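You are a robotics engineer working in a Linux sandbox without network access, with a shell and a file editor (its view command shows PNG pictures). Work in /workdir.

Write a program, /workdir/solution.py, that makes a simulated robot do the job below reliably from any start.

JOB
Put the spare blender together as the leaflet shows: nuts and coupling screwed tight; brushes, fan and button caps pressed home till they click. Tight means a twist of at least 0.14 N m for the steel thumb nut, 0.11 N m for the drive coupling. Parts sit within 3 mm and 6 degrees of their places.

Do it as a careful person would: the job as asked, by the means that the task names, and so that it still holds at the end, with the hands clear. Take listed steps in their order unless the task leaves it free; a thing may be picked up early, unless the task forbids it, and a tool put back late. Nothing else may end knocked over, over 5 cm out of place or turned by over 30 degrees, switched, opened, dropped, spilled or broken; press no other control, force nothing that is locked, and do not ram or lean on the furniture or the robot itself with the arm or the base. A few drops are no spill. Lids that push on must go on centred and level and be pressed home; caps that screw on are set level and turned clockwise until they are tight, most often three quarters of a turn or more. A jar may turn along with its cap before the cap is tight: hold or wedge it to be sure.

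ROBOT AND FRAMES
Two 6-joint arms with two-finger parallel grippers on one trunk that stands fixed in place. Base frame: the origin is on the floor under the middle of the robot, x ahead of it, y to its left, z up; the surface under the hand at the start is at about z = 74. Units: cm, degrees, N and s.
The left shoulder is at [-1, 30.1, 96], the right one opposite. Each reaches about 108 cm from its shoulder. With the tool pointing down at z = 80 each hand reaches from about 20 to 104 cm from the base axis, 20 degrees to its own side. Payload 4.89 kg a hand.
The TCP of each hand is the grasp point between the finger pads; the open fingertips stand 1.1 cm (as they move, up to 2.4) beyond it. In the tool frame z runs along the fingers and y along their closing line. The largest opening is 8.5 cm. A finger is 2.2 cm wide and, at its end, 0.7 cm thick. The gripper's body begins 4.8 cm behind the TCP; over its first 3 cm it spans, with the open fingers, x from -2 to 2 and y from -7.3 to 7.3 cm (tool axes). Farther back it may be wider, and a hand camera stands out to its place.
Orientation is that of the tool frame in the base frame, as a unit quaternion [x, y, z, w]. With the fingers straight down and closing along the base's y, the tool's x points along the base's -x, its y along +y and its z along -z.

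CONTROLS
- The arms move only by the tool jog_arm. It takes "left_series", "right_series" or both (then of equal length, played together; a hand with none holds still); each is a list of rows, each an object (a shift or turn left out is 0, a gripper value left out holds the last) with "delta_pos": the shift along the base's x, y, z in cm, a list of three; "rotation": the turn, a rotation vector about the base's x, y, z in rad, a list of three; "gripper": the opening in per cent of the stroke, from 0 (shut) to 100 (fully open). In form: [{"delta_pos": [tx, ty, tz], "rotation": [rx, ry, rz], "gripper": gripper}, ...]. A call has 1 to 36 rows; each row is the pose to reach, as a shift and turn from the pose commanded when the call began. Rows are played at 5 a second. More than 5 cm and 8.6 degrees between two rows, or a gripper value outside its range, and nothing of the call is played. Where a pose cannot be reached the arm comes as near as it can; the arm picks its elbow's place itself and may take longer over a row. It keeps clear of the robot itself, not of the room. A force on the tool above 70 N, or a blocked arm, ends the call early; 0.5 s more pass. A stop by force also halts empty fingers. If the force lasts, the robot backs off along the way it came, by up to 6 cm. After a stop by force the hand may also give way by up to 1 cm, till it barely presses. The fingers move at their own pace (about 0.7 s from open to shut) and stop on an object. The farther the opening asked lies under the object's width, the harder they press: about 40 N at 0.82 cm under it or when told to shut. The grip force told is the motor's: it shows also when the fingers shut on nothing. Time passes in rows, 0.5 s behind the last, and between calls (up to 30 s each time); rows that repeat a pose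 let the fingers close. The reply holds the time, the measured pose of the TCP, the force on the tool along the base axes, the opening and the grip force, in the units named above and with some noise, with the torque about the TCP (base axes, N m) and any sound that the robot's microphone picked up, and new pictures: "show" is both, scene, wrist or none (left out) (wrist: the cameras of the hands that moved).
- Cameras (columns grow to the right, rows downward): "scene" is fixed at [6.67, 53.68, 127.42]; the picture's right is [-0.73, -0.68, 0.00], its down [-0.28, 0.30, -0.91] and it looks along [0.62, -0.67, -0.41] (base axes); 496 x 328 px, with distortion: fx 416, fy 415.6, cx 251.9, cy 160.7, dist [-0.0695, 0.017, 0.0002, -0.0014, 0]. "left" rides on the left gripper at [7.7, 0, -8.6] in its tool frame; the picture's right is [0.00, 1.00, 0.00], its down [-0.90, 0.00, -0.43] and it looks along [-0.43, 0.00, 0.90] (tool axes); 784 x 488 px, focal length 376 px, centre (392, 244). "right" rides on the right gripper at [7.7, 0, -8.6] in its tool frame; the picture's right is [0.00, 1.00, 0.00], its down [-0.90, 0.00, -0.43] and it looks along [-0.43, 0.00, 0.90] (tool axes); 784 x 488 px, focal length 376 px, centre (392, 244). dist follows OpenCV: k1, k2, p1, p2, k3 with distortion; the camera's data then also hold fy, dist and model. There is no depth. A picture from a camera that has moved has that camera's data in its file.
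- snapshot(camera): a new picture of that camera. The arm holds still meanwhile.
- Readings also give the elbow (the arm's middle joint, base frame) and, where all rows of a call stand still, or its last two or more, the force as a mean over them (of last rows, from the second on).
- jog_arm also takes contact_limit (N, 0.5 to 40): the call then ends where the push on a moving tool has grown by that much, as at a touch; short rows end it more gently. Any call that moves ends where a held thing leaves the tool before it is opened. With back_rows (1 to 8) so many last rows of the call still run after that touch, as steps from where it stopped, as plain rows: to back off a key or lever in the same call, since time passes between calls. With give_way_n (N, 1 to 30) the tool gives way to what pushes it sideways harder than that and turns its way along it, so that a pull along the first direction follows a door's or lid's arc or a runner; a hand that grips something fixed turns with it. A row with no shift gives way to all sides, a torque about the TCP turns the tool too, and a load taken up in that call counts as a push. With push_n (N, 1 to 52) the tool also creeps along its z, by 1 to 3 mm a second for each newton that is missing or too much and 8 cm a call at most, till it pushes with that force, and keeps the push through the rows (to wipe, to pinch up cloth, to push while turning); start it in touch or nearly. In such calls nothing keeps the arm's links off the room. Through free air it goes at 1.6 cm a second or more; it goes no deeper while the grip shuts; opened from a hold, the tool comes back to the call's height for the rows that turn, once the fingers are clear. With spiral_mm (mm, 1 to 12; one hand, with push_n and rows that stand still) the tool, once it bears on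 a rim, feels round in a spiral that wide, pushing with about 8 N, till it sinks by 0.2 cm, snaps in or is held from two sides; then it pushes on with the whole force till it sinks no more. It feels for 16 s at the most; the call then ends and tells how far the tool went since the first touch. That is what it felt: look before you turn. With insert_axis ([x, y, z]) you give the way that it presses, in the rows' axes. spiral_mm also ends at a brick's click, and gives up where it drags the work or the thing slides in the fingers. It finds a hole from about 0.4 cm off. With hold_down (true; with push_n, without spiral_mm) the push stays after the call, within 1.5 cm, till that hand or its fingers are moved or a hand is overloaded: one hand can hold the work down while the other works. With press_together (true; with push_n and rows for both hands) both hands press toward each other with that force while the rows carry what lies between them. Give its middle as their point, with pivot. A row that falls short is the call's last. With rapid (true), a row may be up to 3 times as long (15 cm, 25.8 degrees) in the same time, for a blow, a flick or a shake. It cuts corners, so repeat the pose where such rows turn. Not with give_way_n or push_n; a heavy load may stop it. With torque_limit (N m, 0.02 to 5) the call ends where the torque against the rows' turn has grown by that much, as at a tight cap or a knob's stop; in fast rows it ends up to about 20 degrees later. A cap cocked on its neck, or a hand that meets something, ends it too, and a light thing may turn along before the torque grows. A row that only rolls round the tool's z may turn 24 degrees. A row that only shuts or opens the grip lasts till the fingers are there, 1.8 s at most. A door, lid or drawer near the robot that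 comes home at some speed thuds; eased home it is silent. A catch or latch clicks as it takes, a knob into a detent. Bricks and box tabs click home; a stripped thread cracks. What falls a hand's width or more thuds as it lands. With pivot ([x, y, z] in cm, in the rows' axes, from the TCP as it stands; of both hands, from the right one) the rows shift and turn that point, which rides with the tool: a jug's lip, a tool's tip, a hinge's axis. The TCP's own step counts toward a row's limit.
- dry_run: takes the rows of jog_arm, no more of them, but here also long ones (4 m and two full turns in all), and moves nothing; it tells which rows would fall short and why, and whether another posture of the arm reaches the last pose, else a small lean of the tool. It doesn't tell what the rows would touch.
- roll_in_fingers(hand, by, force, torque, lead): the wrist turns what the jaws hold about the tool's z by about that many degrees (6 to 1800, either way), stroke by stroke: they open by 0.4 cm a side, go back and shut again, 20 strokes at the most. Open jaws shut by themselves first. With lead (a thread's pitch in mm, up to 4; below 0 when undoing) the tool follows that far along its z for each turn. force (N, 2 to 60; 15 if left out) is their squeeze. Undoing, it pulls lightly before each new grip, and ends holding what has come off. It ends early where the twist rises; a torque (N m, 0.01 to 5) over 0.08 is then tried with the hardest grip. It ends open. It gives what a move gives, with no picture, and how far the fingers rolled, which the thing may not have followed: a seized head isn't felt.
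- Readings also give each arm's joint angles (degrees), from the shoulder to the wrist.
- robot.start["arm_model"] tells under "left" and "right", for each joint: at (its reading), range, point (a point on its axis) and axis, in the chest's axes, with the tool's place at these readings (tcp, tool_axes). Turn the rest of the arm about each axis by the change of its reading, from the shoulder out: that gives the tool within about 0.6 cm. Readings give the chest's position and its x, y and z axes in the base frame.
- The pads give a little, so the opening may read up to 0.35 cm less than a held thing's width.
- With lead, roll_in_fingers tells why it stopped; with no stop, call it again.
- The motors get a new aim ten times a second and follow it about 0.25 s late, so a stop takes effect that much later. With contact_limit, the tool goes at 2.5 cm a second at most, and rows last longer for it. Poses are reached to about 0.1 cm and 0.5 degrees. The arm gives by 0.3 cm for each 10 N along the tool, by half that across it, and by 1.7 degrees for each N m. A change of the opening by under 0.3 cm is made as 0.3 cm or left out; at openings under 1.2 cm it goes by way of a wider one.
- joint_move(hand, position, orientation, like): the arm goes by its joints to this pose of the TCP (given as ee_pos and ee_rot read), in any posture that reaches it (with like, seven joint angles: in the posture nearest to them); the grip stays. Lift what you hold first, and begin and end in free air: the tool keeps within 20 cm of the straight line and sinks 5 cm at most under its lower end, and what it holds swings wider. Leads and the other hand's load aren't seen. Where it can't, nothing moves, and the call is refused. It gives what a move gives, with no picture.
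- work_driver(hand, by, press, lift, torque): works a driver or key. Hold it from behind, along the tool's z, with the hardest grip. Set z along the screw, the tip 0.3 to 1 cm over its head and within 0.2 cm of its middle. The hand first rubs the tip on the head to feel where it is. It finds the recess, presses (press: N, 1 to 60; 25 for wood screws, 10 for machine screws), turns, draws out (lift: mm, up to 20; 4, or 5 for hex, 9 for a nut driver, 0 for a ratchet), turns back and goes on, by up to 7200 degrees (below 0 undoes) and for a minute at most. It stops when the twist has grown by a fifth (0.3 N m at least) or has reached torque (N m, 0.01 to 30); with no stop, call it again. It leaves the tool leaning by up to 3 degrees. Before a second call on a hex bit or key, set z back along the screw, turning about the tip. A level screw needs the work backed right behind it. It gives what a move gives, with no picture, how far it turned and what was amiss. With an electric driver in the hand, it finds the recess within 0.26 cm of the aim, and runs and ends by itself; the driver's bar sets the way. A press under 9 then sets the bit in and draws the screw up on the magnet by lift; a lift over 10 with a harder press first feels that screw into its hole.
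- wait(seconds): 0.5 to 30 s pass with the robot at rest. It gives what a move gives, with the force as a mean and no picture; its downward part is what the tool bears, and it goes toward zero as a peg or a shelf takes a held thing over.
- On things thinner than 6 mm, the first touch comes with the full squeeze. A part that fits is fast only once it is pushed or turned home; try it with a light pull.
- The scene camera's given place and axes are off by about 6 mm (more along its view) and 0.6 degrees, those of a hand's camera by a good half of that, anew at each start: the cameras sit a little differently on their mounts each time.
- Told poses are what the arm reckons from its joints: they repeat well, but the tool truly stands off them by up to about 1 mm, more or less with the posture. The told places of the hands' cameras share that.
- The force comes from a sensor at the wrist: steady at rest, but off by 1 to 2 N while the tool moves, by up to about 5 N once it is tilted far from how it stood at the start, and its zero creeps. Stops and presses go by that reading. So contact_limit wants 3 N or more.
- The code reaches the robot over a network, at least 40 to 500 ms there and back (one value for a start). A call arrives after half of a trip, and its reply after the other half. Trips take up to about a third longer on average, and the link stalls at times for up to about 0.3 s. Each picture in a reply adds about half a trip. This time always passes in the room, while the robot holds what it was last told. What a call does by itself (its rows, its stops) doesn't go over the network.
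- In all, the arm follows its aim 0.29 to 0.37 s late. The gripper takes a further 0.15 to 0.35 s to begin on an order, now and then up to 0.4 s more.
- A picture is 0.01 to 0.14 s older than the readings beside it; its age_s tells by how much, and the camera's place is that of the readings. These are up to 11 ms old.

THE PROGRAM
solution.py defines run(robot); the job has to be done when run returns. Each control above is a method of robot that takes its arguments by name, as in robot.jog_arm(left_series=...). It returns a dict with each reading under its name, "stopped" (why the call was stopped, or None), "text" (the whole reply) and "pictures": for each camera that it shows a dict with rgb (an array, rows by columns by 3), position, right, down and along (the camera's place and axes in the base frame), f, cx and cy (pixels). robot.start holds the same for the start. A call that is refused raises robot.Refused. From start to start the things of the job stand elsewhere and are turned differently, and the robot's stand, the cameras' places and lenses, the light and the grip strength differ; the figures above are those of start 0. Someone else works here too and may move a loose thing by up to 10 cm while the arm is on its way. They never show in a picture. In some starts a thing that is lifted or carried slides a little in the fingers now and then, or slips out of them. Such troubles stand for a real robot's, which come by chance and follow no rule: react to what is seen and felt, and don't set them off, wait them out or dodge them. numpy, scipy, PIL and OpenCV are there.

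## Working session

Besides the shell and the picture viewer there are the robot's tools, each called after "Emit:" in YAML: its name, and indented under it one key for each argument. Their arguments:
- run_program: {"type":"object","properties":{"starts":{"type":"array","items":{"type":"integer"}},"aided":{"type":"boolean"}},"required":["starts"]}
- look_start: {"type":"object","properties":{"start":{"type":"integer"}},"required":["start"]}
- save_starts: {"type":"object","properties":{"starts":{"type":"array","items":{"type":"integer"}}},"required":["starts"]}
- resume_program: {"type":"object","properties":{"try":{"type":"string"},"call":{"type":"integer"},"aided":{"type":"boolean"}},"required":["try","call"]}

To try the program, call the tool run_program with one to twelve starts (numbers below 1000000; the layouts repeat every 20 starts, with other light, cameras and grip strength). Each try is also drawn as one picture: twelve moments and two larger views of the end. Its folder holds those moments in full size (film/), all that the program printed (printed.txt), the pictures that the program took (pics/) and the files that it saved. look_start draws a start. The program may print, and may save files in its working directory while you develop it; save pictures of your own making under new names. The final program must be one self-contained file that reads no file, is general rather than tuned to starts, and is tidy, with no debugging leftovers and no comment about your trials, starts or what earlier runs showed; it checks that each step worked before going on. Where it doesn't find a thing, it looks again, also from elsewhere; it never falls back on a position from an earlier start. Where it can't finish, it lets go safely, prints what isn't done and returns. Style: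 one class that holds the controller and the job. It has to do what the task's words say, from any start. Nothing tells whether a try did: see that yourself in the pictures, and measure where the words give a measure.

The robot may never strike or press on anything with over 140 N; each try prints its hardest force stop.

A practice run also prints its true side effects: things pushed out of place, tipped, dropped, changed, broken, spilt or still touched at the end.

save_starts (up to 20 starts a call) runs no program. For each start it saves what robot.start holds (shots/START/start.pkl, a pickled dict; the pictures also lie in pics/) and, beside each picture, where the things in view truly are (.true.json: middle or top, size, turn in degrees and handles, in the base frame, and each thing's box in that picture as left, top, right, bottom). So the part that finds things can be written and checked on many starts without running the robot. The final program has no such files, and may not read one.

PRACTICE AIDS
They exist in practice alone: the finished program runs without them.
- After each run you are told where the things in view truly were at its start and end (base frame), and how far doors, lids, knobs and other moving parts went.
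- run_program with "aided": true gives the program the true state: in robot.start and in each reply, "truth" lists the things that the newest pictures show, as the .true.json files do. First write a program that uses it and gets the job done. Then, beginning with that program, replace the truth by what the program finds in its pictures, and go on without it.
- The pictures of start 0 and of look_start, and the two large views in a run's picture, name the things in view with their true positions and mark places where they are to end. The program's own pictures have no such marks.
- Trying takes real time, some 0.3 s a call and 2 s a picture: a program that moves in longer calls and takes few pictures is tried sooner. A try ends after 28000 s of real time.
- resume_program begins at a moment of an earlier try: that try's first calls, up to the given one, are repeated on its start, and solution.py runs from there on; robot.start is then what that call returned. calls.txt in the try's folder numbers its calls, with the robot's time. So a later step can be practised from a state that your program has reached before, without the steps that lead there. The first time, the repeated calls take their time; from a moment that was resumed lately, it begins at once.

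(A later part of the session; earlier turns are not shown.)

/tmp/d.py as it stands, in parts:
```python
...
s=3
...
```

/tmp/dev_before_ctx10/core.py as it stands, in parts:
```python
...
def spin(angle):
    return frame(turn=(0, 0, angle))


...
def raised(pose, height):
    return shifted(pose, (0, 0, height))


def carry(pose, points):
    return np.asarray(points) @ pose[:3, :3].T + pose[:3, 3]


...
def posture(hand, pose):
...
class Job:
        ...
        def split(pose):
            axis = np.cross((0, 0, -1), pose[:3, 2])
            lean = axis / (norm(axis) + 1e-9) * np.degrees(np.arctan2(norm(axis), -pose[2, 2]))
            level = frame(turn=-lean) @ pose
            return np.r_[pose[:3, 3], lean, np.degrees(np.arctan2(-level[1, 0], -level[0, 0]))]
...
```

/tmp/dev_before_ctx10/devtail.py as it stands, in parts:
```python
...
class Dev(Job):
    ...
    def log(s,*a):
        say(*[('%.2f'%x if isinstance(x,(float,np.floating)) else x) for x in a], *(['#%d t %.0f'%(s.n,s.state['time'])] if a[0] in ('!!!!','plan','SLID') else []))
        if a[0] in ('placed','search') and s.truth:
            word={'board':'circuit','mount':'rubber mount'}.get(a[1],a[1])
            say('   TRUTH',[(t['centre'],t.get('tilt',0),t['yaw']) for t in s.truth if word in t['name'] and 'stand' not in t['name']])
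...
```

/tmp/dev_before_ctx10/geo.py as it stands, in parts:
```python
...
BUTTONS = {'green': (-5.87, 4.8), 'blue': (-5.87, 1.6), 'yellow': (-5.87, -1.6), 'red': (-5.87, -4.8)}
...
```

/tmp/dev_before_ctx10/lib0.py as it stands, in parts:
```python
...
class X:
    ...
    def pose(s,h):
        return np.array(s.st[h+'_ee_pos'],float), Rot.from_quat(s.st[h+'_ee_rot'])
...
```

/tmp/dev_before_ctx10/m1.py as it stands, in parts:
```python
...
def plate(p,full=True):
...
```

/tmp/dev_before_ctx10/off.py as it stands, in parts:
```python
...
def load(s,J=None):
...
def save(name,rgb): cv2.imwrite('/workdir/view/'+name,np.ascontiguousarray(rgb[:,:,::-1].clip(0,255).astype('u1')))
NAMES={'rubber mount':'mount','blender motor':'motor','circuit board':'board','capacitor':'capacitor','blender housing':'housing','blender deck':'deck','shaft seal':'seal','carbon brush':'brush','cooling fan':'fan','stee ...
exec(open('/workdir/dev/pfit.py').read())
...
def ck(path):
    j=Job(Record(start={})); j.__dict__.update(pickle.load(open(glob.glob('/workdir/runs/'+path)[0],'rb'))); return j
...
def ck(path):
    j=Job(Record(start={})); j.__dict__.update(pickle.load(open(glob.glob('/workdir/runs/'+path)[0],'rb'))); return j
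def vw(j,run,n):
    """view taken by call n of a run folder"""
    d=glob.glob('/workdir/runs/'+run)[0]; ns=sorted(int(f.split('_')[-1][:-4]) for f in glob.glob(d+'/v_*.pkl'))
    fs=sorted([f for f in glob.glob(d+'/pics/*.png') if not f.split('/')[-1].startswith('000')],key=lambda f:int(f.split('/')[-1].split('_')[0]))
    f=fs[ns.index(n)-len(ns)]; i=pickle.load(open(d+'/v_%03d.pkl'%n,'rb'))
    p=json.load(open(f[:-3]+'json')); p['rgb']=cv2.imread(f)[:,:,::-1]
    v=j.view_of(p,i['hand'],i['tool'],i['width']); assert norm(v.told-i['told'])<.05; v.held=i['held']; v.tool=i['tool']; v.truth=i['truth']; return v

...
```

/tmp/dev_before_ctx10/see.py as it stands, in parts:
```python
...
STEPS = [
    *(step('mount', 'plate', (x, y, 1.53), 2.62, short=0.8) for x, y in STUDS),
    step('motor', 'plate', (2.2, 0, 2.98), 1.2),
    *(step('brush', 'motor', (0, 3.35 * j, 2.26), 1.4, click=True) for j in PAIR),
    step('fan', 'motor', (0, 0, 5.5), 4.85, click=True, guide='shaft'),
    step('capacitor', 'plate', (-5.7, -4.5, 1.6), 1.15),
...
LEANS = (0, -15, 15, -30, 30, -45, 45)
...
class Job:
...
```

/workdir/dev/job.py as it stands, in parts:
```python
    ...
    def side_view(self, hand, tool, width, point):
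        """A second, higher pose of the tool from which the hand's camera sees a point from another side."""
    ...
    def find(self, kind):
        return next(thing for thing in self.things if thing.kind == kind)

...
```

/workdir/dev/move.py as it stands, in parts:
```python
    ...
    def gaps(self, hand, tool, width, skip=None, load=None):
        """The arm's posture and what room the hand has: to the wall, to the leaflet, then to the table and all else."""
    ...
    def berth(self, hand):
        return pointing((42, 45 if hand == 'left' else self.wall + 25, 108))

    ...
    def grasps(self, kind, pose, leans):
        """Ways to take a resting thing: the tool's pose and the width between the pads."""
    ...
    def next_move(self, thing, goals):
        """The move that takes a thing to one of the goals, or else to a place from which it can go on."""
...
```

```bash
cd /workdir && awk '/#### step 0/,/#### step 5/' runs/033_start64/log.txt | cut -c1-260 | grep -v "^held\|^host\|^group" | head -120
```

```text
#### step 0 mount
plan mount right 7.60 direct [ 58.49 -24.77  76.29] tool z [ 0. -0. -1.] x [-0.67 -0.74  0.  ] #48 t 59
seen mount [37.57 -7.32 73.91] [ 0.05  0.02 -0.07] [ 0. -0.  0.] match 0.81 paint 0.63 spread [0.2  0.47 1.2 ]
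seen mount [37.57 -7.34 73.95] [ 0.05  0.   -0.03] [-0.   -0.01  0.  ] match 0.85 paint 0.63 spread [0.11 0.08 0.28]
   grip #59 p [ 0.01 -0.03  0.03] F [0.4 0.  0.3] T [-0.02, 0.05, 0.02] w 1.36 g 10.7
   lifted #61 p [0.03 0.03 2.49] F [0.1 0.2 0. ] T [-0.04, 0.03, -0.01] w 1.36 g 10.6
   #62 jog_arm stopped in row 13: the held thing left the tool
!!!! the right hand was stopped on its way #62 t 98
== checkpoint 64 t 101.7 cpu 24
search mount False None []
   TRUTH [([60.6, 1.8, 74.7], 0, 82.0), ([57.4, 13.8, 74.7], 0, -38.0), ([59.5, 10.0, 74.7], 0, -124.0), ([55.4, -19.1, 76.3], 90, 125.0)]
stances mount [(0.67, 0.64, 0.64, 0, -54), (0.73, 0.83, 0.68, 0, -145), (0.73, 0.82, 0.68, 0, 34), (0.73, 0.82, 0.68, 0, 35), (0.73, 0.82, 0.68, 0, -144), (0.73, 0.82, 0.68, 0, 35)]
stances mount [(0.45, 0.38, 0.63, 1, -111), (0.73, 0.82, 0.69, 0, 32), (0.73, 0.83, 0.68, 0, -145), (0.73, 0.82, 0.69, 0, 35), (0.73, 0.83, 0.68, 0, 34), (0.73, 0.82, 0.69, 0, -144)]
search mount False plate [(0.73, array([ 55.35, -19.18,  76.34]), 0), (0.73, array([ 55.36, -19.18,  76.33]), 0)]
   TRUTH [([60.6, 1.8, 74.7], 0, 82.0), ([57.4, 13.8, 74.7], 0, -38.0), ([59.5, 10.0, 74.7], 0, -124.0), ([55.4, -19.1, 76.3], 90, 125.0)]
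plan mount right 7.99 direct [ 58.49 -24.77  76.29] tool z [ 0.  0. -1.] x [-0.67 -0.74  0.  ] #72 t 112
seen mount [57.39 13.73 73.94] [ 0.03  0.03 -0.05] [-0.   -0.01  0.  ] match 0.82 paint 0.71 spread [0.51 0.13 1.22]
seen mount [57.42 13.73 73.91] [ 0.06  0.03 -0.08] [-0.   -0.01 -0.  ] match 0.86 paint 0.70 spread [0.1  0.09 0.29]
   grip #82 p [-0.02  0.02  0.04] F [0.3 0.  0.1] T [0.02, 0.03, 0.0] w 1.32 g 9.4
   lifted #84 p [ 0.01 -0.01  2.49] F [ 0.1 -0.2 -0.3] T [0.02, 0.03, -0.02] w 1.32 g 9.4
SLID [-0.   -0.    0.15] [-0.    0.01  0.  ] False #86 t 151
== checkpoint 86 t 151.0 cpu 39
   #94 jog_arm stopped in row 8: touch
   down #94 p [0.01 0.08 1.44] F [0.8 0.4 0.3] T [0.02, 0.01, 0.01] w 1.32 g 9.2
   down #95 p [ 0.02  0.06 -0.03] F [ 0.1 -0.2  0.1] T [0.02, 0.01, 0.01] w 1.47 g 15.4
placed mount [-0.02 -0.02  0.1 ] [ 0.34 -0.28 -0.  ] match [0.69 0.69 0.39] 84 paint 0.56
   TRUTH [([60.6, 1.8, 74.7], 0, 82.0), ([58.5, -24.7, 76.3], 0, 71.0), ([59.5, 10.0, 74.7], 0, -124.0), ([55.4, -19.1, 76.3], 90, 125.0)]
== checkpoint 101 t 171.2 cpu 39
#### step 1 mount
plan mount right 12.06 direct [ 58.48 -19.39  76.32] tool z [ 0.  0. -1.] x [-0.67  0.74  0.  ] #101 t 171
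seen mount [59.58  9.88 73.93] [ 0.07  0.   -0.06] [ 0. -0.  0.] match 0.81 paint 0.68 spread [0.13 0.5  1.22]
seen mount [59.58  9.92 73.86] [ 0.07  0.04 -0.13] [-0.   -0.01 -0.  ] match 0.86 paint 0.68 spread [0.11 0.09 0.29]
   grip #120 p [ 0.02 -0.04 -0.  ] F [ 0.4 -0.4  0.4] T [0.04, 0.03, 0.02] w 1.41 g 12.7
   lifted #122 p [-0.03  0.    2.48] F [ 0.1 -0.2 -0.6] T [0.03, 0.0, -0.01] w 1.41 g 12.3
== checkpoint 124 t 214.1 cpu 50
   #132 jog_arm stopped in row 7: touch
   down #132 p [0.01 0.04 1.52] F [ 0.3  0.3 -0.1] T [-0.06, 0.05, 0.0] w 1.55 g 18.5
   down #133 p [ 0.    0.04 -0.01] F [ 0.5 -0.1  0. ] T [0.02, 0.07, 0.03] w 1.6 g 19.7
placed mount [-0.01 -0.04  0.04] [-0.73 -0.61 -0.  ] match [0.75 0.75 0.46] 80 paint 0.59
   TRUTH [([60.6, 1.8, 74.7], 0, 82.0), ([58.5, -24.7, 76.3], 0, 71.0), ([58.5, -19.3, 76.3], 0, 176.0), ([55.4, -19.1, 76.3], 90, 125.0)]
== checkpoint 139 t 234.1 cpu 50
#### step 2 mount
plan mount right 3.17 direct [ 63.92 -24.76  76.32] tool z [ 0. -0. -1.] x [-1. -0.  0.] #139 t 234
seen mount [60.6   1.75 73.9 ] [ 0.04  0.04 -0.09] [-0.   -0.01 -0.  ] match 0.82 paint 0.75 spread [0.48 0.22 1.23]
seen mount [60.62  1.74 73.85] [ 0.06  0.03 -0.15] [-0.   -0.01 -0.  ] match 0.86 paint 0.74 spread [0.17 0.07 0.39]
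   grip #148 p [0.03 0.01 0.01] F [0.3 0.1 0.2] T [-0.01, 0.04, 0.02] w 1.41 g 9.3
   lifted #150 p [0.01 0.01 2.52] F [ 0.3  0.2 -0.2] T [-0.02, 0.04, 0.0] w 1.41 g 9.5
== checkpoint 152 t 262.2 cpu 58
   down #160 p [-0.03  0.03 -0.01] F [-0.1  0.1 -0.1] T [-0.02, 0.01, 0.02] w 1.51 g 14.1
placed mount [0.01 0.   0.11] [ 0.18 -0.95  0.  ] match [0.75 0.75 0.73] 110 paint 0.61
   TRUTH [([63.9, -24.7, 76.3], 0, 68.0), ([58.5, -24.7, 76.3], 0, 71.0), ([58.5, -19.3, 76.3], 0, 176.0), ([55.4, -19.1, 76.3], 90, 125.0)]
== checkpoint 166 t 281.8 cpu 59
#### step 3 mount
!!!! no hand can get at the mount #166 t 282
== checkpoint 166 t 281.8 cpu 66
search mount False None []
   TRUTH [([63.9, -24.7, 76.3], 0, 68.0), ([58.5, -24.7, 76.3], 0, 71.0), ([58.5, -19.3, 76.3], 0, 176.0), ([55.4, -19.1, 76.3], 90, 125.0)]
search mount False block []
   TRUTH [([63.9, -24.7, 76.3], 0, 68.0), ([58.5, -24.7, 76.3], 0, 71.0), ([58.5, -19.3, 76.3], 0, 176.0), ([55.4, -19.1, 76.3], 90, 125.0)]
stances mount [(0.71, 0.67, 0.71, 0, -55), (0.75, 0.79, 0.75, 0, -146), (0.74, 0.79, 0.74, 0, -145), (0.74, 0.79, 0.75, 0, -146), (0.74, 0.78, 0.75, 0, 33), (0.74, 0.78, 0.75, 0, 34)]
stances mount [(0.48, 0.4, 0.71, 1, -11), (0.75, 0.79, 0.75, 0, -146), (0.74, 0.79, 0.74, 0, -145), (0.74, 0.79, 0.74, 0, -144), (0.74, 0.79, 0.74, 0, 35), (0.74, 0.77, 0.75, 0, 34)]
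stances mount [(0.51, 0.38, 0.56, 0, 5), (0.76, 0.73, 0.66, 1, -164), (0.65, 0.55, 0.65, 0, 74), (0.62, 0.55, 0.64, 0, -79), (0.61, 0.46, 0.62, 0, 36), (0.61, 0.59, 0.63, 0, -97)]
search mount False plate [(0.75, array([ 55.35, -19.17,  76.31]), 0), (0.75, array([ 55.35, -19.17,  76.31]), 0), (0.76, array([ 63.88, -24.78,  76.23]), 1)]
   TRUTH [([63.9, -24.7, 76.3], 0, 68.0), ([58.5, -24.7, 76.3], 0, 71.0), ([58.5, -19.3, 76.3], 0, 176.0), ([55.4, -19.1, 76.3], 90, 125.0)]
plan mount right 3.43 direct [ 63.91 -19.37  76.27] tool z [ 0.  0. -1.] x [-1.  0.  0.] #174 t 301
seen mount [ 63.91 -24.79  75.55] [ 0.04 -0.01  0.  ] [ 0.   -0.01  0.  ] match 0.71 paint 0.61 spread [0.37 0.37 1.26]
stances mount [(0.72, 0.75, 0.67, 1, -173), (0.72, 0.75, 0.67, 1, 169), (0.55, 0.47, 0.58, 0, -124), (0.54, 0.42, 0.58, 0, -117), (0.54, 0.43, 0.57, 0, 63), (0.54, 0.42, 0.54, 0, 154)]
seen mount [ 63.91 -24.8   75.52] [ 0.03 -0.01 -0.02] [-0.   -0.02  0.  ] match 0.75 paint 0.67 spread [0.12 0.07 0.31]
   grip #187 p [0.01 0.02 0.01] F [-0.1  0.2  0.1] T [0.03, -0.02, 0.01] w 1.6 g 19.5
   lifted #189 p [-0.01 -0.08  2.52] F [ 0.4 -0.1 -0.1] T [0.0, 0.06, 0.0] w 1.6 g 18.7
== checkpoint 191 t 330.9 cpu 74
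   down #193 p [ 0.03  0.02 -0.05] F [ 0.  -0.2  0.1] T [0.02, 0.01, 0.03] w 1.6 g 19.0
placed mount [0.02 0.03 0.03] [ 0.21 -0.66 -0.  ] match [0.76 0.76 0.45] 110 paint 0.57
   TRUTH [([63.9, -19.4, 76.3], 0, 89.0), ([58.5, -24.8, 76.3], 0, 71.0), ([58.5, -19.4, 76.3], 0, 175.0), ([55.4, -19.1, 76.3], 90, 124.0)]
== checkpoint 199 t 343.6 cpu 74
#### step 4 motor
plan motor right 0.33 direct [ 61.22 -22.13  76.95] tool z [-0. -0. -1.] x [-0.01 -1.    0.  ] #199 t 344
seen motor [ 75.   -35.89  73.94] [ 0.01 -0.02 -0.04] [-0.01  0.02  0.12] match 0.70 paint 0.67 spread [0.07 0.16 0.42]
seen motor [ 75.   -35.88  73.92] [ 0.01 -0.01 -0.06] [-0.03  0.02 -0.07] match 0.72 paint 0.64 spread [0.06 0.06 0.18]
   grip #206 p [-0.01  0.04  0.16] F [-0.6  1.2  3.6] T [-0.03, -0.11, 0.03] w 4.87 g 32.0
   lifted #208 p [-0.07  0.    2.23] F [ 0.4 -0.2 -4.8] T [0.02, 0.08, -0.01] w 4.87 g 32.3
slid [ 0.06  0.06 -0.02] [-0.4  -0.18 -0.23] False
== checkpoint 210 t 361.4 cpu 75
   #213 jog_arm stopped in row 11: touch
   down #213 p [ 0.04 -0.05  0.23] F [ 0.7 -0.1 -2.7] T [0.02, 0.01, -0.02] w 4.87 g 32.3
   #214 jog_arm stopped in row 3: touch
   down #214 p [ 0.01 -0.    0.22] F [ 0.4 -0.4 -1.4] T [0.03, 0.07, 0.02] w 4.87 g 32.1
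   push 8 #215 p [ 0.02 -0.    0.21] F [-0.1  0.   2.7] T [-0.01, 0.17, 0.02] w 4.87 g 32.3
   push 16 #216 p [ 0.03 -0.    0.21] F [-2.2 -0.6 12. ] T [-0.01, 0.27, 0.02] w 4.87 g 32.8
placed motor [-0.01  0.08 -0.01] [-0.09  0.04  0.11] match [0.68 0.68 0.68] 886 paint 0.67
   TRUTH [([61.2, -22.0, 82.1], 0, -90.0)]
== checkpoint 223 t 380.0 cpu 75
#### step 5 brush
```

```bash
cd /workdir && tail -32 runs/033_start52/log.txt | cut -c1-300 | head -14; tail -14 runs/033_start52/calls.txt | cut -c1-250 | head -5
```

```text
== checkpoint 288 t 462.1 cpu 54
#### step 6 brush
plan brush right 24.21 relay [63.7  -2.78 75.25] tool z [ 0.7  -0.07 -0.71] x [-0.69  0.15 -0.71] #288 t 462
   #289 jog_arm right hand out of reach, approached as far as the arm can: row 25 (row 25: the arm would meet the other arm; short by 1.8 cm and 6.0 degrees)
!!!! the right hand fell short #289 t 470
plan brush right 24.21 relay [63.7  -2.78 75.25] tool z [ 0.7  -0.07 -0.71] x [-0.69  0.15 -0.71] #289 t 470
   #290 jog_arm right hand out of reach, approached as far as the arm can: row 3 (row 3: the arm would meet the other arm; short by 0.9 cm and 3.0 degrees)
!!!! the right hand fell short #290 t 473
plan brush right 24.21 relay [63.7  -2.78 75.25] tool z [ 0.7  -0.07 -0.71] x [-0.69  0.15 -0.71] #290 t 473
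   #291 jog_arm right hand out of reach, approached as far as the arm can: row 3 (row 3: the arm would meet the other arm; short by 0.9 cm and 3.0 degrees)
!!!! the right hand fell short #291 t 475
plan brush right 24.21 relay [63.7  -2.78 75.25] tool z [ 0.7  -0.07 -0.71] x [-0.69  0.15 -0.71] #291 t 475
   #292 jog_arm right hand out of reach, approached as far as the arm can: row 3 (row 3: the arm would meet the other arm; short by 0.9 cm and 3.0 degrees)
!!!! the right hand fell short #292 t 478
286 458.7 s snapshot
287 462.1 s jog_arm
288 462.2 s snapshot
289 469.9 s jog_arm
290 472.6 s jog_arm
```

```bash
cd /workdir; cat > /tmp/t1.py <<'EOF'
exec(open('/workdir/dev/off.py').read())
Job.log=lambda s,*a: None
j=ck('033_start52/ck_288.pkl')
b=[t for t in j.things if t.kind=='brush' and not t.seat][0]
st=STEPS[6]; seat=j.find('motor').pose@st.seat; goals=[seat@spin(y) for y in range(0,360,12)]
p=j.next_move(b,goals); tool=b.pose@inverse(p.hold); above=raised(tool,5)
sv=j.side_view('right',above,p.width+1.4,b.pose[:3,3])
L=posture('left',j.berth('left')); print(L.balls)
hb=np.array([[*carry(j.berth('left'),(x,0,z)),r] for x,z,r in ((0,-2,5),(0,-10,5),(7,-10,4),(0,-17,4))])
LB=np.vstack([L.balls,hb])
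for name,t in (('tool',tool),('above',above),('side',sv)):
    R=posture('right',t); d=norm(R.balls[:,None,:3]-LB[:,:3],axis=2)-R.balls[:,None,3]-LB[:,3]
    print(name,t[:3,3],t[:3,2],d.min(),np.unravel_index(d.argmin(),d.shape))
print(R.balls)
j=ck('033_start64/ck_86.pkl'); j.load=None
m=[t for t in j.things if t.kind=='mount' and t.fallen][0]; print(m.pose)
for n,ckf in ((0,'ck_86'),(1,'ck_101'),(2,'ck_139'),(3,'ck_166')):
    j=ck('033_start64/%s.pkl'%ckf); j.load=None
    mm=[t for t in j.things if t.kind=='mount' and not t.seat and t.pose[2,3]>75.3 and t.pose[2,3]<78][0]; mm.lost=False
    seat=raised(j.plate.pose@STEPS[n].seat,.8); goals=[seat@spin(y) for y in range(0,360,12)]
    p=j.next_move(mm,goals); print(n,p and (p.strain,p.hand,p.width,(mm.pose@inverse(p.hold))[:3,2]))
    best=[]
    for tool,w in j.grasps('mount',mm.pose,LEANS):
        best.append((max(j.gaps('right',tool,w+1.4,mm)[1].min(),-9).round(2),j.gaps('right',tool,w+.6,mm)[1].min().round(2),w,tool[2,2].round(2)))
    print(sorted(best,key=lambda b:-b[1])[:4])
EOF
python3 /tmp/t1.py; ls runs/033_start64/*.jpg | head -12
```

```text
[[ -7.11  33.55 135.57   6.  ]
 [ 15.73  46.08 133.32   6.  ]
 [ 22.39  49.4  132.68   6.  ]
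 [ 27.38  51.89 132.2    6.1 ]
 [ 30.06  46.53 132.2    4.3 ]
 [ 31.44  39.73 132.2    4.3 ]
 [ 37.53  42.77 132.2    4.3 ]
 [ 42.    45.   134.     4.3 ]
 [ 42.    45.   127.2    4.  ]]
tool [55.66 21.33 76.59] [ 0.7  -0.07 -0.71] 17.718859699042834 (np.int64(7), np.int64(9))
above [55.66 21.33 81.59] [ 0.7  -0.07 -0.71] 15.291818520083794 (np.int64(7), np.int64(9))
side [56.91 23.7  84.59] [ 0.45 -0.54 -0.71] 1.2188509391904363 (np.int64(7), np.int64(9))
[[ 27.51  -9.04 112.13   6.  ]
 [ 43.21  11.18 106.82   6.  ]
 [ 47.47  17.13 105.3    6.  ]
 [ 50.66  21.59 104.16   6.1 ]
 [ 45.78  25.08 104.16   4.3 ]
 [ 39.32  27.56 104.6    4.3 ]
 [ 43.16  32.92 102.93   4.3 ]
 [ 45.16  37.84 102.97   4.3 ]
 [ 48.24  34.14  98.17   4.  ]]
[[  0.    -0.54   0.84  54.78]
 [  0.     0.84   0.54 -19.55]
 [ -1.     0.     0.    76.33]
 [  0.     0.     0.     1.  ]]
0 None
[(np.float64(-0.21), np.float64(-0.26), 1.58, np.float64(-0.71)), (np.float64(-0.21), np.float64(-0.26), 1.58, np.float64(-0.71)), (np.float64(-0.25), np.float64(-0.35), 1.58, np.float64(-0.97)), (np.float64(-0.34), np.float64(-0.35), np.float64(1.38), np.float64(-0.97))]
1 None
[(np.float64(-0.21), np.float64(-0.26), 1.58, np.float64(-0.71)), (np.float64(-0.21), np.float64(-0.26), 1.58, np.float64(-0.71)), (np.float64(-0.25), np.float64(-0.35), 1.58, np.float64(-0.97)), (np.float64(-0.34), np.float64(-0.35), np.float64(1.38), np.float64(-0.97))]
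2 None
[(np.float64(-0.25), np.float64(-0.25), 1.58, np.float64(-0.71)), (np.float64(-0.25), np.float64(-0.25), 1.58, np.float64(-0.71)), (np.float64(-0.25), np.float64(-0.35), 1.58, np.float64(-0.97)), (np.float64(-0.25), np.float64(-0.35), 1.58, np.float64(-0.97))]
3 None
[(np.float64(-0.25), np.float64(-0.26), 1.58, np.float64(-0.71)), (np.float64(-0.25), np.float64(-0.26), 1.58, np.float64(-0.71)), (np.float64(-0.25), np.float64(-0.35), 1.58, np.float64(-0.97)), (np.float64(-0.3), np.float64(-0.35), np.float64(1.38), np.float64(-0.97))]
runs/033_start64/050_seen.jpg
runs/033_start64/052_seen.jpg
runs/033_start64/060_held1.jpg
runs/033_start64/060_held4.jpg
runs/033_start64/074_seen.jpg
runs/033_start64/076_seen.jpg
runs/033_start64/083_held1.jpg
runs/033_start64/083_held4.jpg
runs/033_start64/086_held12.jpg
runs/033_start64/086_held4.jpg
runs/033_start64/086_host.jpg
runs/033_start64/101_placed.jpg
```

View /workdir/runs/033_start64/101_placed.jpg

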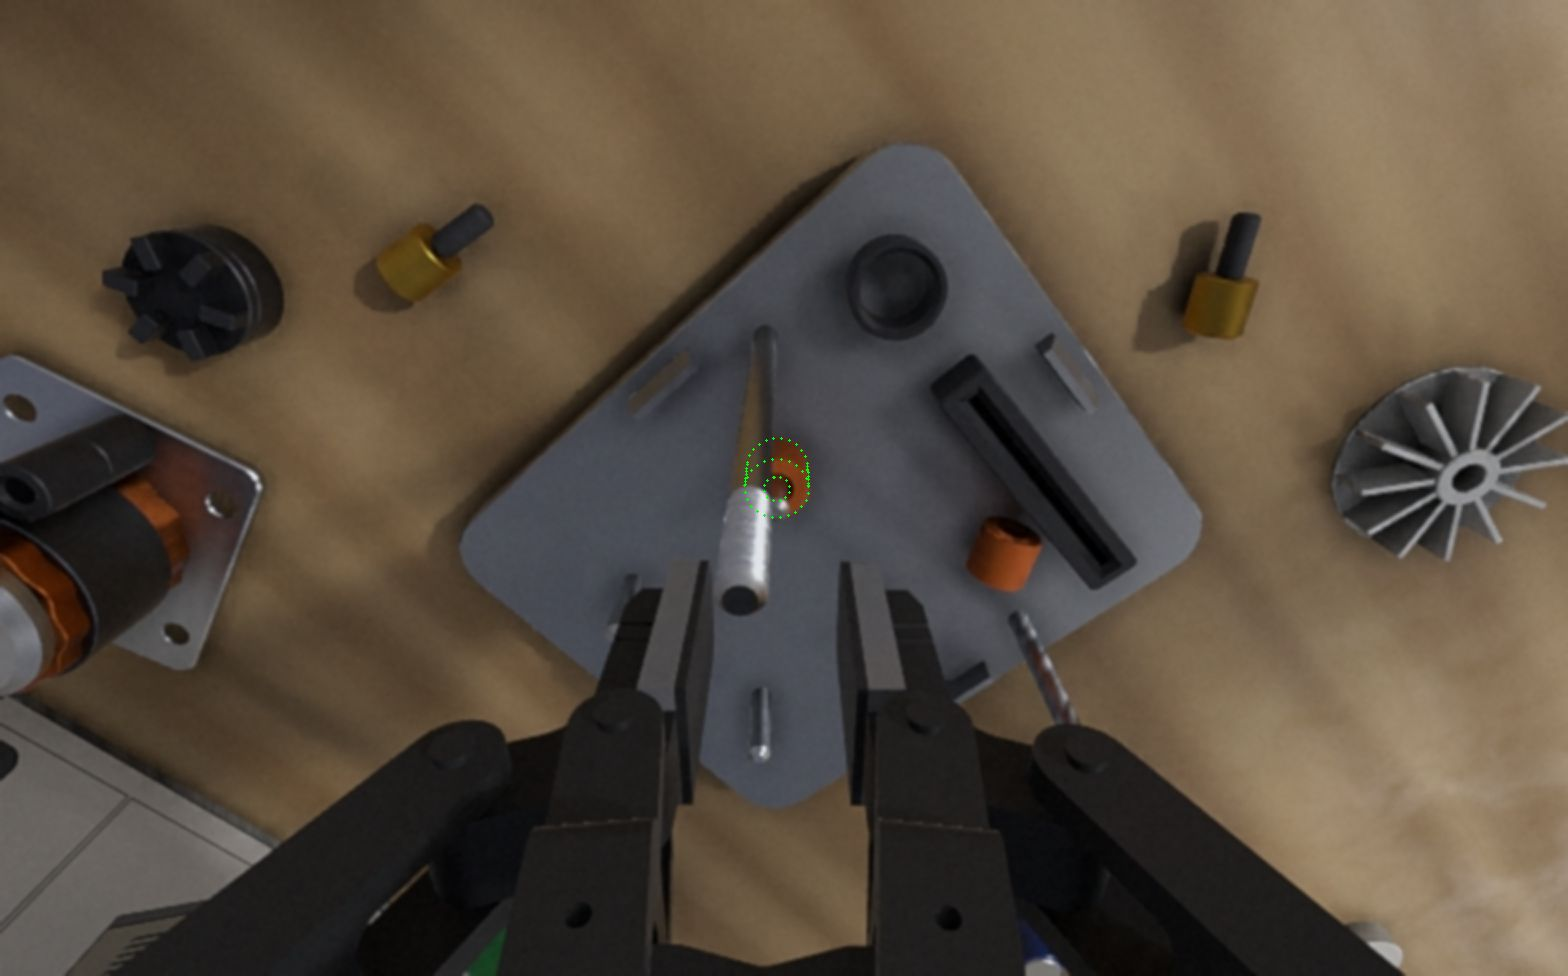

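```bash
cd /workdir && awk '/#### step 18/,/#### step 19/' runs/033_start49/log.txt | cut -c1-200 | grep -v "TRUTH\|^host\|^group\|checkpoint" | head -60; echo; awk '/#### step 11/,/#### step 12/' runs/033_start51/log.txt | cut -c1-200 | grep -v "TRUTH\|checkpoint" | head -60
```

```text
#### step 18 yellow
plan yellow right 11.23 relay [ 72.02 -41.    74.  ] tool z [ 0.05 -0.5  -0.87] x [-0.79 -0.35 -0.5 ] #750 t 1653
seen yellow [ 71.84 -55.9   74.25] [-0.08  0.09  0.25] [-0.01 -0.01  0.  ] match 0.79 paint 0.54 spread [0.48 0.38 0.73]
seen yellow [ 71.97 -55.99  74.07] [0.05 0.   0.07] [-0.02 -0.01  0.  ] match 0.75 paint 0.56 spread [0.09 0.15 0.17]
   grip #757 p [0.02 0.01 0.03] F [ 0.4 -0.5 -1. ] T [-0.05, 0.04, 0.01] w 2.07 g 45.1
held 1 yellow [ 0.11 -0.05 -0.05] [ 0.01 -0.02 -0.  ] match 0.70 71
held 4 yellow [ 0. -0.  0.] [ 0.   -0.02 -0.  ] match 0.69 71
   lifted #759 p [-0.03 -0.01  2.51] F [-0.2 -0.2 -2.3] T [-0.17, -0.06, 0.03] w 2.07 g 45.0
   #761 jog_arm stopped in row 8: touch
   down #761 p [0.05 0.   0.07] F [-0.1 -1.7  1.9] T [0.19, 0.07, 0.1] w 2.07 g 45.1
plan yellow right 5.06 direct [ 68.07 -28.43  85.46] tool z [ 0.  0. -1.] x [-0.09  1.   -0.  ] #763 t 1686
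seen yellow [ 72.2  -40.92  74.19] [0.18 0.08 0.19] [ 0.01  0.   -0.  ] match 0.77 paint 0.61 spread [0.21 0.39 1.12]
seen yellow [ 72.15 -40.89  74.07] [0.13 0.11 0.07] [ 0.01 -0.   -0.  ] match 0.79 paint 0.65 spread [0.09 0.12 0.31]
   grip #782 p [-0.01 -0.03  0.07] F [-0.5 -0.6  0.1] T [0.06, -0.06, 0.01] w 2.07 g 43.9
held 1 yellow [0.13 0.03 0.  ] [ 0.   -0.02  0.  ] match 0.62 66
held 4 yellow [-0.    0.    0.01] [ 0.   -0.01  0.  ] match 0.63 66
   lifted #784 p [-0.04  0.    2.44] F [ 0.  -0.8 -0.7] T [0.07, -0.02, -0.01] w 2.07 g 43.8
held 4 yellow [ 0.   -0.01 -0.15] [-0.01 -0.   -0.  ] match 0.66 65
held 12 yellow [-0.08 -0.01 -0.03] [-0.   -0.01 -0.  ] match 0.65 66
SLID [ 0.   -0.01 -0.15] [-0.01  0.01 -0.  ] False #786 t 1722
   #788 jog_arm stopped in row 4: touch
   down #788 p [ 0.02 -0.    1.03] F [-0.8 -0.1  1. ] T [0.01, -0.05, 0.0] w 2.07 g 43.9
   push 0 #789 p [ 0.05 -0.    1.03] F [-1.8 -0.4  8.8] T [0.01, -0.05, 0.01] w 2.07 g 43.5
   #790 jog_arm the right tool went since the first touch: [0.05, 0.12, -0.56] | stopped in row 3: it sank and bears again, or is held from two sides
   spiral #790 p [ 68.18 -28.38  88.34] F [-1.   0.1  1.4] T [-0.08, -0.15, 0.03] w 2.07 g 44.2
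   push 8 #791 p [0.11 0.2  0.38] F [-2.5  0.2  9.4] T [-0.11, -0.07, 0.02] w 2.07 g 43.5
   push 16 #792 p [0.12 0.21 0.37] F [-4.1 -0.3 15.5] T [-0.11, -0.01, 0.02] w 2.07 g 43.9
NOT HOME
   lifted #794 p [ 0.   -0.03  1.07] F [-0.4 -0.4  0.1] T [0.03, -0.08, 0.0] w 2.07 g 43.9
held 4 yellow [ 0.   -0.01  0.1 ] [-0.01  0.   -0.  ] match 0.61 66
held 12 yellow [ 0.09 -0.01 -0.02] [-0.01  0.   -0.  ] match 0.60 63
   #800 jog_arm stopped in row 4: touch
   down #800 p [ 0.   -0.01  1.04] F [-0.6 -0.6  1.4] T [0.08, -0.06, 0.01] w 2.07 g 44.0
   push 0 #801 p [ 0.02 -0.01  1.04] F [-1.7 -1.1  9.1] T [0.09, -0.05, 0.01] w 2.07 g 43.6
   #802 jog_arm the right tool went since the first touch: [0.06, 0.17, -0.63] | stopped in row 3: it sank and bears again, or is held from two sides
   spiral #802 p [ 68.16 -28.37  88.33] F [-0.4 -0.5  1.2] T [0.04, -0.06, 0.02] w 2.07 g 44.4
   push 8 #803 p [0.13 0.18 0.39] F [-1.1 -0.3  7.2] T [0.01, -0.06, 0.03] w 2.07 g 43.5
   push 16 #804 p [0.14 0.18 0.38] F [-3.8 -0.8 15.8] T [0.0, 0.02, 0.02] w 2.07 g 43.7
NOT HOME
   lifted #806 p [-0.03  0.02  1.07] F [-0.5 -0.4 -0.3] T [0.02, -0.07, -0.01] w 2.07 g 44.2
!!!! the yellow does not go in #806 t 1753
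   #808 jog_arm stopped in row 8: touch
   down #808 p [-0.03 -0.01  0.3 ] F [-0.8 -0.2  1.3] T [0.03, -0.06, 0.0] w 2.07 g 43.5
   #809 jog_arm stopped in row 4: touch
   down #809 p [-0.03 -0.01  0.3 ] F [-0.5 -0.5  0. ] T [0.03, -0.07, 0.01] w 2.07 g 43.5
plan yellow right 5.25 direct [ 68.07 -28.46  85.46] tool z [-0.  0. -1.] x [-0.1  1.   0. ] #811 t 1766
seen yellow [ 72.26 -40.79  74.12] [0.11 0.1  0.12] [ 0.01  0.   -0.  ] match 0.78 paint 0.60 spread [0.21 0.39 1.15]
stances yellow [(0.74, 0.79, 0.63, 1, -90), (0.74, 0.79, 0.63, 1, -103), (0.6, 0.72, 0.63, -1, 63), (0.55, 0.37, 0.66, 0, 108), (0.52, 0.29, 0.66, 0, -110), (0.52, 0.27, 0.61, 0, 114)]
seen yellow [ 72.23 -40.76  73.98] [ 0.08  0.13 -0.02] [ 0.01 -0.   -0.  ] match 0.79 paint 0.63 spread [0.09 0.13 0.32]
   grip #822 p [-0.03 -0.02  0.03] F [ 0.2 -0.1  1.1] T [0.01, 0.0, 0.0] w 2.07 g 43.1
held 1 yellow [ 0.01  0.02 -0.  ] [-0.   -0.03 -0.  ] match 0.64 62
held 4 yellow [ 0.    0.   -0.01] [-0.   -0.03 -0.  ] match 0.64 63
   lifted #824 p [-0.03  0.01  2.43] F [-0.4 -0.5 -0.1] T [0.02, -0.07, 0.0] w 2.07 g 42.4
held 4 yellow [-0.   -0.01 -0.08] [-0. -0.  0.] match 0.58 64
held 12 yellow [-0.06 -0.01 -0.01] [ 0.   -0.01  0.  ] match 0.58 65
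   #828 jog_arm stopped in row 7: touch
   down #828 p [0.11 0.02 0.1 ] F [2.6 1.5 1.3] T [0.02, -0.14, 0.01] w 2.07 g 43.0
   push 8 #829 p [0.11 0.02 0.09] F [1.1 1.3 7.4] T [0.0, -0.12, 0.01] w 2.07 g 42.6
   push 16 #830 p [0.11 0.02 0.08] F [-0.7  0.7 15.7] T [0.03, -0.09, 0.01] w 2.07 g 43.5
   #835 jog_arm stopped in row 10: touch

#### step 11 deck
plan deck right 6.96 relay [39.77  6.   74.  ] tool z [-0.13 -0.48 -0.87] x [-0.55 -0.67 -0.5 ] #447 t 825
seen deck [ 72.52 -51.04  74.04] [-0.13 -0.09 -0.04] [ 0.04 -0.05  0.03] match 0.81 paint 0.72 spread [0.11 0.07 0.12]
seen deck [ 72.52 -51.04  74.04] [-0.13 -0.09 -0.04] [-0.06 -0.01  0.02] match 0.81 paint 0.75 spread [0.05 0.05 0.06]
   grip #460 p [-0.02 -0.01  0.01] F [ 0.2  1.7 -0.2] T [-0.16, 0.18, -0.04] w 0.48 g 41.2
held 1 deck [ 0.08 -0.01 -0.07] [ 1.33 -0.72  1.9 ] match 0.48 547
held 4 deck [ 0.01  0.01 -0.02] [ 0.09 -0.05  0.06] match 0.48 549
   lifted #462 p [ 0.03 -0.02  2.53] F [ 0.8  1.7 -3.1] T [-0.29, 0.14, -0.05] w 0.48 g 41.9
   #464 jog_arm stopped in row 8: touch
   down #464 p [-0.    0.07  0.08] F [-1.4 -0.7  1.5] T [0.06, -0.33, 0.03] w 0.48 g 41.5
plan deck right 0.89 direct [ 59.05 -22.02  84.8 ] tool z [ 0.  0. -1.] x [ 0.  1. -0.] #466 t 868
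seen deck [39.9   6.16 74.01] [0.13 0.16 0.01] [-0.05 -0.07  0.31] match 0.86 paint 0.43 spread [0.07 0.07 0.16]
seen deck [39.92  6.15 74.02] [0.15 0.15 0.02] [-0.07 -0.12  0.34] match 0.86 paint 0.48 spread [0.05 0.04 0.09]
   grip #473 p [-0.   -0.01  0.03] F [-1.   0.7 -0.2] T [-0.09, -0.17, 0.02] w 0.53 g 41.7
held 1 deck [ 0.01  0.02 -0.01] [-0.13  0.02 -0.26] match 0.80 585
held 4 deck [ 0.  0. -0.] [ 0.02 -0.01  0.  ] match 0.80 585
   lifted #475 p [-0.04 -0.03  2.5 ] F [-0.6  0.  -1.8] T [-0.02, -0.11, -0.02] w 0.53 g 41.9
held 4 deck [ 0.03 -0.04  0.03] [-0.52  1.43 -0.61] match 0.44 592
SLID [ 0.03 -0.04  0.04] [-0.54  1.44 -0.61] False #477 t 893
group [-0.01  0.03 -0.09] [-0.13  0.01 -0.08] match 0.88 202
host plate [ 0.02 -0.01  0.    0.   -0.   -0.04] match 0.78 46 spread [1.46 0.13 0.5 ]
   #485 jog_arm stopped in row 7: touch
   down #485 p [0.06 0.03 2.57] F [-0.4 -0.7  0.2] T [0.12, -0.04, -0.01] w 0.53 g 41.8
   #486 jog_arm stopped in row 4: touch
   down #486 p [0.06 0.03 2.56] F [-0.1 -0.2  0.3] T [-0.05, -0.01, 0.02] w 0.53 g 42.2
   push 0 #487 p [0.04 0.04 2.57] F [0.4 0.9 6.3] T [-0.25, -0.03, 0.0] w 0.53 g 42.0
   #488 jog_arm the right tool went since the first touch: [-0.08, 0.0, -1.13] | stopped in row 3: it sank and bears again, or is held from two sides
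   spiral #488 p [ 57.12 -21.95  89.42] F [ 0.7  0.6 -1.6] T [-0.1, -0.12, -0.02] w 0.53 g 41.8
   push 8 #489 p [-0.01  0.09  1.24] F [-2.6  4.   3.7] T [-0.19, -0.14, -0.04] w 0.53 g 41.9
   push 16 #490 p [0.01 0.15 0.7 ] F [-1.1  5.2  5.6] T [-0.28, -0.19, 0.02] w 0.53 g 42.5
NOT HOME
   lifted #492 p [-0.01 -0.19  2.8 ] F [-0.4 -0.2 -1.9] T [0.05, -0.03, -0.03] w 0.53 g 41.9
held 4 deck [ 0.04  0.07 -0.07] [1.9  0.04 0.13] match 0.38 594
SLID [ 0.04  0.07 -0.07] [1.88 0.05 0.13] False #494 t 924
group [ 0.03 -0.02  0.05] [-0.15  0.   -0.12] match 0.85 204
host plate [-0.   -0.    0.    0.   -0.    0.01] match 0.76 47 spread [1.45 0.14 0.5 ]
   #498 jog_arm stopped in row 7: touch
   down #498 p [0.01 0.06 2.61] F [-0.5  0.5 -1.8] T [-0.06, -0.05, 0.01] w 0.53 g 42.0
   #499 jog_arm stopped in row 4: touch
   down #499 p [0.02 0.04 2.55] F [-0.4  0.7  0.3] T [-0.21, -0.01, 0.01] w 0.53 g 41.6
   push 0 #500 p [0.02 0.04 2.55] F [-1.   0.7  6.1] T [-0.25, 0.09, 0.02] w 0.53 g 41.6
   #501 jog_arm the right tool went since the first touch: [0.08, 0.18, -2.2] | stopped in row 3: it sank and bears again, or is held from two sides
   spiral #501 p [ 57.15 -21.8   88.33] F [-0.9  0.   1.2] T [-0.02, -0.04, 0.01] w 0.53 g 42.1
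   push 8 #502 p [0.1  0.22 0.35] F [-1.8 -0.3  5.1] T [0.1, -0.01, 0.0] w 0.53 g 42.5
   push 16 #503 p [0.1  0.22 0.35] F [-3.8 -0.6 14.7] T [-0.03, 0.08, -0.01] w 0.53 g 42.3
placed deck [0.02 0.02 0.05] [ 0.06 -0.07  0.28] match [0.83 0.83 0.61] 1061 paint 0.75
#### step 12 nut
```

```bash
cd /workdir && cat > /tmp/t2.py <<'EOF'
exec(open('/workdir/dev/off.py').read())
import re,collections
R=collections.defaultdict(list)
for d in sorted(glob.glob('/workdir/runs/033_*')+glob.glob('/workdir/runs/023_*')):
    L=open(d+'/log.txt').read().split('\n'); kind=None; gz=None; cur=None
    for l in L:
        if l.startswith('####'): kind=l.split()[-1]; cur=None
        m=re.match(r'   grip #(\d+)',l)
        if m:
            f=d+'/v_%03d.pkl'%(int(m.group(1))+1)
            gz=pickle.load(open(f,'rb'))['tool'][2,3] if os.path.exists(f) else None; cur=None
        m=re.match(r'== checkpoint (\d+)',l)
        if m:
            c=pickle.load(open(d+'/ck_%s.pkl'%m.group(1),'rb'))
            if c.get('load') and 'goal' in c and gz:
                ld=c['load']; ref=(c['goal']@inverse(ld.hold))[2,3]
                base=74 if ld.source[2,3]<74.22 else ld.source[2,3]
                cur=dict(off=ref-(gz-base),ev=[],run=d[-11:].replace('_start','/'),goal=c['goal'][2,3],src=ld.source[2,3],plate=c['plate'].pose[2,3]); R[kind].append(cur)
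        m=re.match(r'   (down|push \d+) #\d+ p \[(.*?)\]',l)
        if m and cur and len(cur['ev'])<9: cur['ev'].append((m.group(1),float(m.group(2).split()[2])))
        if l.startswith(('placed','NOT')) or 'row' in l and False: cur=None
for kinds in (['mount'],['motor'],['brush'],['fan'],['capacitor'],['board'],['housing'],['deck'],['nut'],['seal'],['coupling'],list(BUTTONS)):
    rs=[r for k in kinds for r in R[k] if r['ev']]
    first=np.array([r['ev'][0][1] for r in rs]); off=np.array([r['off'] for r in rs])
    last=np.array([[e for e in r['ev'] if e[0] in('down','push 0','push 8')][-1][1] for r in rs])
    print('==',kinds[0],len(rs),'goal z %.2f+-%.2f'%(np.mean([r['goal'] for r in rs]),np.std([r['goal'] for r in rs])),'src %.2f+-%.2f'%(np.mean([r['src'] for r in rs]),np.std([r['src'] for r in rs])),'plate %.2f+-%.2f'%(np.mean([r['plate'] for r in rs]),np.std([r['plate'] for r in rs])))
    def q(a): return ' '.join('%.2f'%x for x in np.percentile(a,np.linspace(0,100,min(len(a),16)),method='nearest'))
    g=np.median([r['goal'] for r in rs])
    print('  first rel',q(first)); print('  first abs',q(first+off-g)); print('  last  rel',q(last)); print('  last  abs',q(last+off-g),' (median goal %.2f)'%g)
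EOF
python3 /tmp/t2.py
```

```text
== mount 64 goal z 76.34+-0.05 src 74.02+-0.20 plate 74.01+-0.05
  first rel -0.06 -0.04 -0.02 -0.00 0.01 0.03 0.09 1.44 1.55 1.56 1.58 1.61 1.64 1.68 1.70 1.78
  first abs -0.20 -0.06 -0.02 -0.00 0.04 0.05 0.10 1.48 1.56 1.58 1.59 1.61 1.62 1.65 1.67 1.75
  last  rel -0.06 -0.04 -0.02 -0.01 0.00 0.01 0.02 0.03 0.09 0.57 0.68 1.03 1.53 1.62 1.65 1.68
  last  abs -0.20 -0.06 -0.04 -0.02 -0.00 0.03 0.05 0.06 0.11 0.55 0.64 1.03 1.54 1.59 1.63 1.69  (median goal 76.33)
== motor 16 goal z 76.99+-0.04 src 73.97+-0.03 plate 74.01+-0.04
  first rel 0.03 0.05 0.07 0.18 0.18 0.21 0.21 0.21 0.21 0.23 0.23 0.23 0.24 0.26 0.27 0.31
  first abs -0.00 -0.00 0.01 0.02 0.02 0.02 0.03 0.03 0.04 0.04 0.04 0.04 0.06 0.06 0.06 0.25
  last  rel 0.02 0.05 0.06 0.17 0.17 0.20 0.20 0.20 0.21 0.21 0.21 0.22 0.23 0.24 0.25 0.30
  last  abs -0.01 -0.01 0.01 0.01 0.01 0.01 0.02 0.02 0.02 0.02 0.02 0.03 0.04 0.05 0.06 0.24  (median goal 76.98)
== brush 31 goal z 79.26+-0.05 src 74.47+-0.06 plate 73.99+-0.05
  first rel 0.05 0.27 0.35 0.39 0.40 0.41 0.45 0.47 0.51 0.53 0.58 0.63 0.75 1.25 1.29 1.36
  first abs 0.04 0.26 0.33 0.36 0.37 0.44 0.47 0.50 0.51 0.51 0.61 0.74 0.83 1.25 1.29 1.46
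  last  rel -0.04 0.17 0.22 0.34 0.35 0.37 0.39 0.43 0.46 0.46 0.49 0.50 0.54 0.56 0.59 0.60
  last  abs -0.05 0.15 0.19 0.31 0.34 0.36 0.43 0.45 0.48 0.48 0.50 0.55 0.58 0.60 0.62 0.70  (median goal 79.25)
== fan 15 goal z 82.49+-0.04 src 74.06+-0.06 plate 73.99+-0.04
  first rel 0.28 0.28 0.33 4.51 4.60 4.66 4.68 4.69 4.69 4.69 4.70 4.72 4.75 4.75 4.76
  first abs 0.21 0.25 0.26 4.56 4.56 4.57 4.57 4.58 4.59 4.60 4.61 4.62 4.64 4.65 4.69
  last  rel 0.17 0.26 0.27 0.28 0.29 0.30 0.31 0.32 0.32 0.33 0.34 0.35 0.36 0.36 0.37
  last  abs 0.19 0.20 0.20 0.21 0.22 0.23 0.23 0.23 0.24 0.24 0.24 0.25 0.26 0.26 0.30  (median goal 82.48)
== capacitor 15 goal z 75.64+-0.05 src 74.12+-0.34 plate 74.04+-0.04
  first rel -0.19 -0.15 -0.08 -0.04 -0.01 -0.00 -0.00 0.02 0.02 0.06 0.07 0.21 0.75 0.89 1.30
  first abs -0.07 -0.07 -0.04 -0.04 -0.04 -0.03 -0.03 -0.02 -0.02 -0.01 -0.01 0.01 0.82 0.84 0.93
  last  rel -0.28 -0.19 -0.15 -0.08 -0.04 -0.01 0.00 -0.00 -0.00 0.02 0.02 0.06 0.07 0.21 0.34
  last  abs -0.21 -0.07 -0.07 -0.05 -0.04 -0.04 -0.04 -0.03 -0.03 -0.03 -0.02 -0.02 -0.01 -0.01 0.01  (median goal 75.63)
== board 14 goal z 75.72+-0.04 src 74.33+-0.06 plate 74.01+-0.04
  first rel -0.30 0.06 0.06 0.09 0.09 0.09 0.10 0.10 0.14 0.27 0.82 1.08 1.18 1.20
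  first abs -0.30 0.03 0.04 0.09 0.11 0.13 0.16 0.16 0.16 0.29 1.09 1.10 1.16 1.20
  last  rel -1.64 -0.17 0.05 0.05 0.08 0.08 0.09 0.09 0.09 0.10 0.14 0.15 0.17 0.26
  last  abs -1.64 0.03 0.03 0.08 0.10 0.10 0.11 0.11 0.12 0.15 0.16 0.16 0.19 0.28  (median goal 75.73)
== housing 13 goal z 75.61+-0.05 src 74.02+-0.05 plate 74.01+-0.05
  first rel -0.09 -0.08 -0.05 -0.03 -0.01 -0.01 0.00 0.02 0.03 0.04 0.04 0.07 0.09
  first abs -0.03 -0.02 -0.02 -0.02 -0.01 -0.01 0.00 0.01 0.01 0.02 0.03 0.03 0.07
  last  rel -0.11 -0.09 -0.05 -0.04 -0.02 -0.01 -0.01 -0.00 0.03 0.03 0.03 0.03 0.09
  last  abs -0.04 -0.03 -0.03 -0.03 -0.02 -0.01 -0.01 -0.00 0.01 0.01 0.02 0.02 0.03  (median goal 75.60)
== deck 14 goal z 84.72+-0.06 src 73.99+-0.04 plate 73.99+-0.06
  first rel -0.05 -0.02 -0.02 -0.02 0.03 0.04 0.04 0.05 0.05 0.16 1.61 2.34 2.57 2.61
  first abs 0.03 0.05 0.05 0.05 0.05 0.05 0.06 0.06 0.06 0.07 1.53 2.26 2.55 2.57
  last  rel -0.05 -0.02 -0.02 -0.02 0.03 0.03 0.04 0.05 0.05 0.09 0.13 0.16 0.35 1.24
  last  abs 0.01 0.03 0.05 0.05 0.05 0.05 0.05 0.05 0.05 0.06 0.06 0.07 0.31 1.22  (median goal 84.74)
== nut 26 goal z 85.43+-0.05 src 73.99+-0.05 plate 74.04+-0.05
  first rel 0.34 0.49 0.49 0.51 0.52 0.53 0.53 0.56 0.56 0.57 0.59 0.59 0.60 0.60 0.61 0.67
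  first abs 0.52 0.53 0.53 0.55 0.55 0.55 0.56 0.56 0.56 0.57 0.57 0.57 0.58 0.59 0.59 0.85
  last  rel 0.34 0.49 0.49 0.51 0.52 0.53 0.53 0.56 0.56 0.57 0.59 0.59 0.60 0.60 0.60 0.67
  last  abs 0.52 0.52 0.53 0.55 0.55 0.55 0.56 0.56 0.56 0.57 0.57 0.57 0.58 0.59 0.59 0.85  (median goal 85.42)
== seal 13 goal z 85.34+-0.04 src 74.00+-0.05 plate 74.02+-0.04
  first rel -0.00 1.74 1.76 1.78 1.79 1.81 1.82 1.84 1.84 1.85 1.85 1.93 2.09
  first abs 0.06 1.75 1.78 1.78 1.80 1.80 1.80 1.81 1.82 1.82 1.83 1.83 1.84
  last  rel -0.00 0.21 0.85 1.06 1.12 1.23 1.28 1.30 1.30 1.36 1.63 1.67 1.71
  last  abs 0.06 0.22 0.82 1.01 1.04 1.10 1.15 1.22 1.30 1.38 1.63 1.68 1.73  (median goal 85.32)
== coupling 13 goal z 86.23+-0.04 src 74.00+-0.05 plate 74.02+-0.04
  first rel 0.47 0.56 0.60 0.62 0.63 0.63 0.63 0.65 0.69 0.76 0.84 0.88 0.93
  first abs 0.44 0.61 0.61 0.62 0.63 0.64 0.64 0.65 0.65 0.66 0.88 0.93 0.98
  last  rel 0.47 0.56 0.61 0.62 0.63 0.63 0.63 0.65 0.66 0.67 0.69 0.75 0.82
  last  abs 0.44 0.61 0.62 0.62 0.64 0.64 0.65 0.65 0.65 0.65 0.65 0.66 0.96  (median goal 86.22)
== green 54 goal z 85.52+-0.06 src 74.02+-0.06 plate 74.02+-0.06
  first rel -0.11 -0.03 -0.02 0.01 0.02 0.05 0.07 0.09 0.11 0.41 0.48 0.53 0.55 0.62 0.65 1.04
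  first abs -0.00 0.01 0.02 0.02 0.03 0.04 0.04 0.05 0.06 0.47 0.47 0.48 0.51 0.53 0.56 1.10
  last  rel -0.50 -0.07 -0.04 -0.02 -0.02 0.01 0.01 0.03 0.04 0.06 0.07 0.09 0.10 0.10 0.16 0.39
  last  abs -0.01 0.00 0.00 0.01 0.01 0.01 0.02 0.02 0.02 0.03 0.03 0.03 0.04 0.04 0.04 0.29  (median goal 85.51)
```

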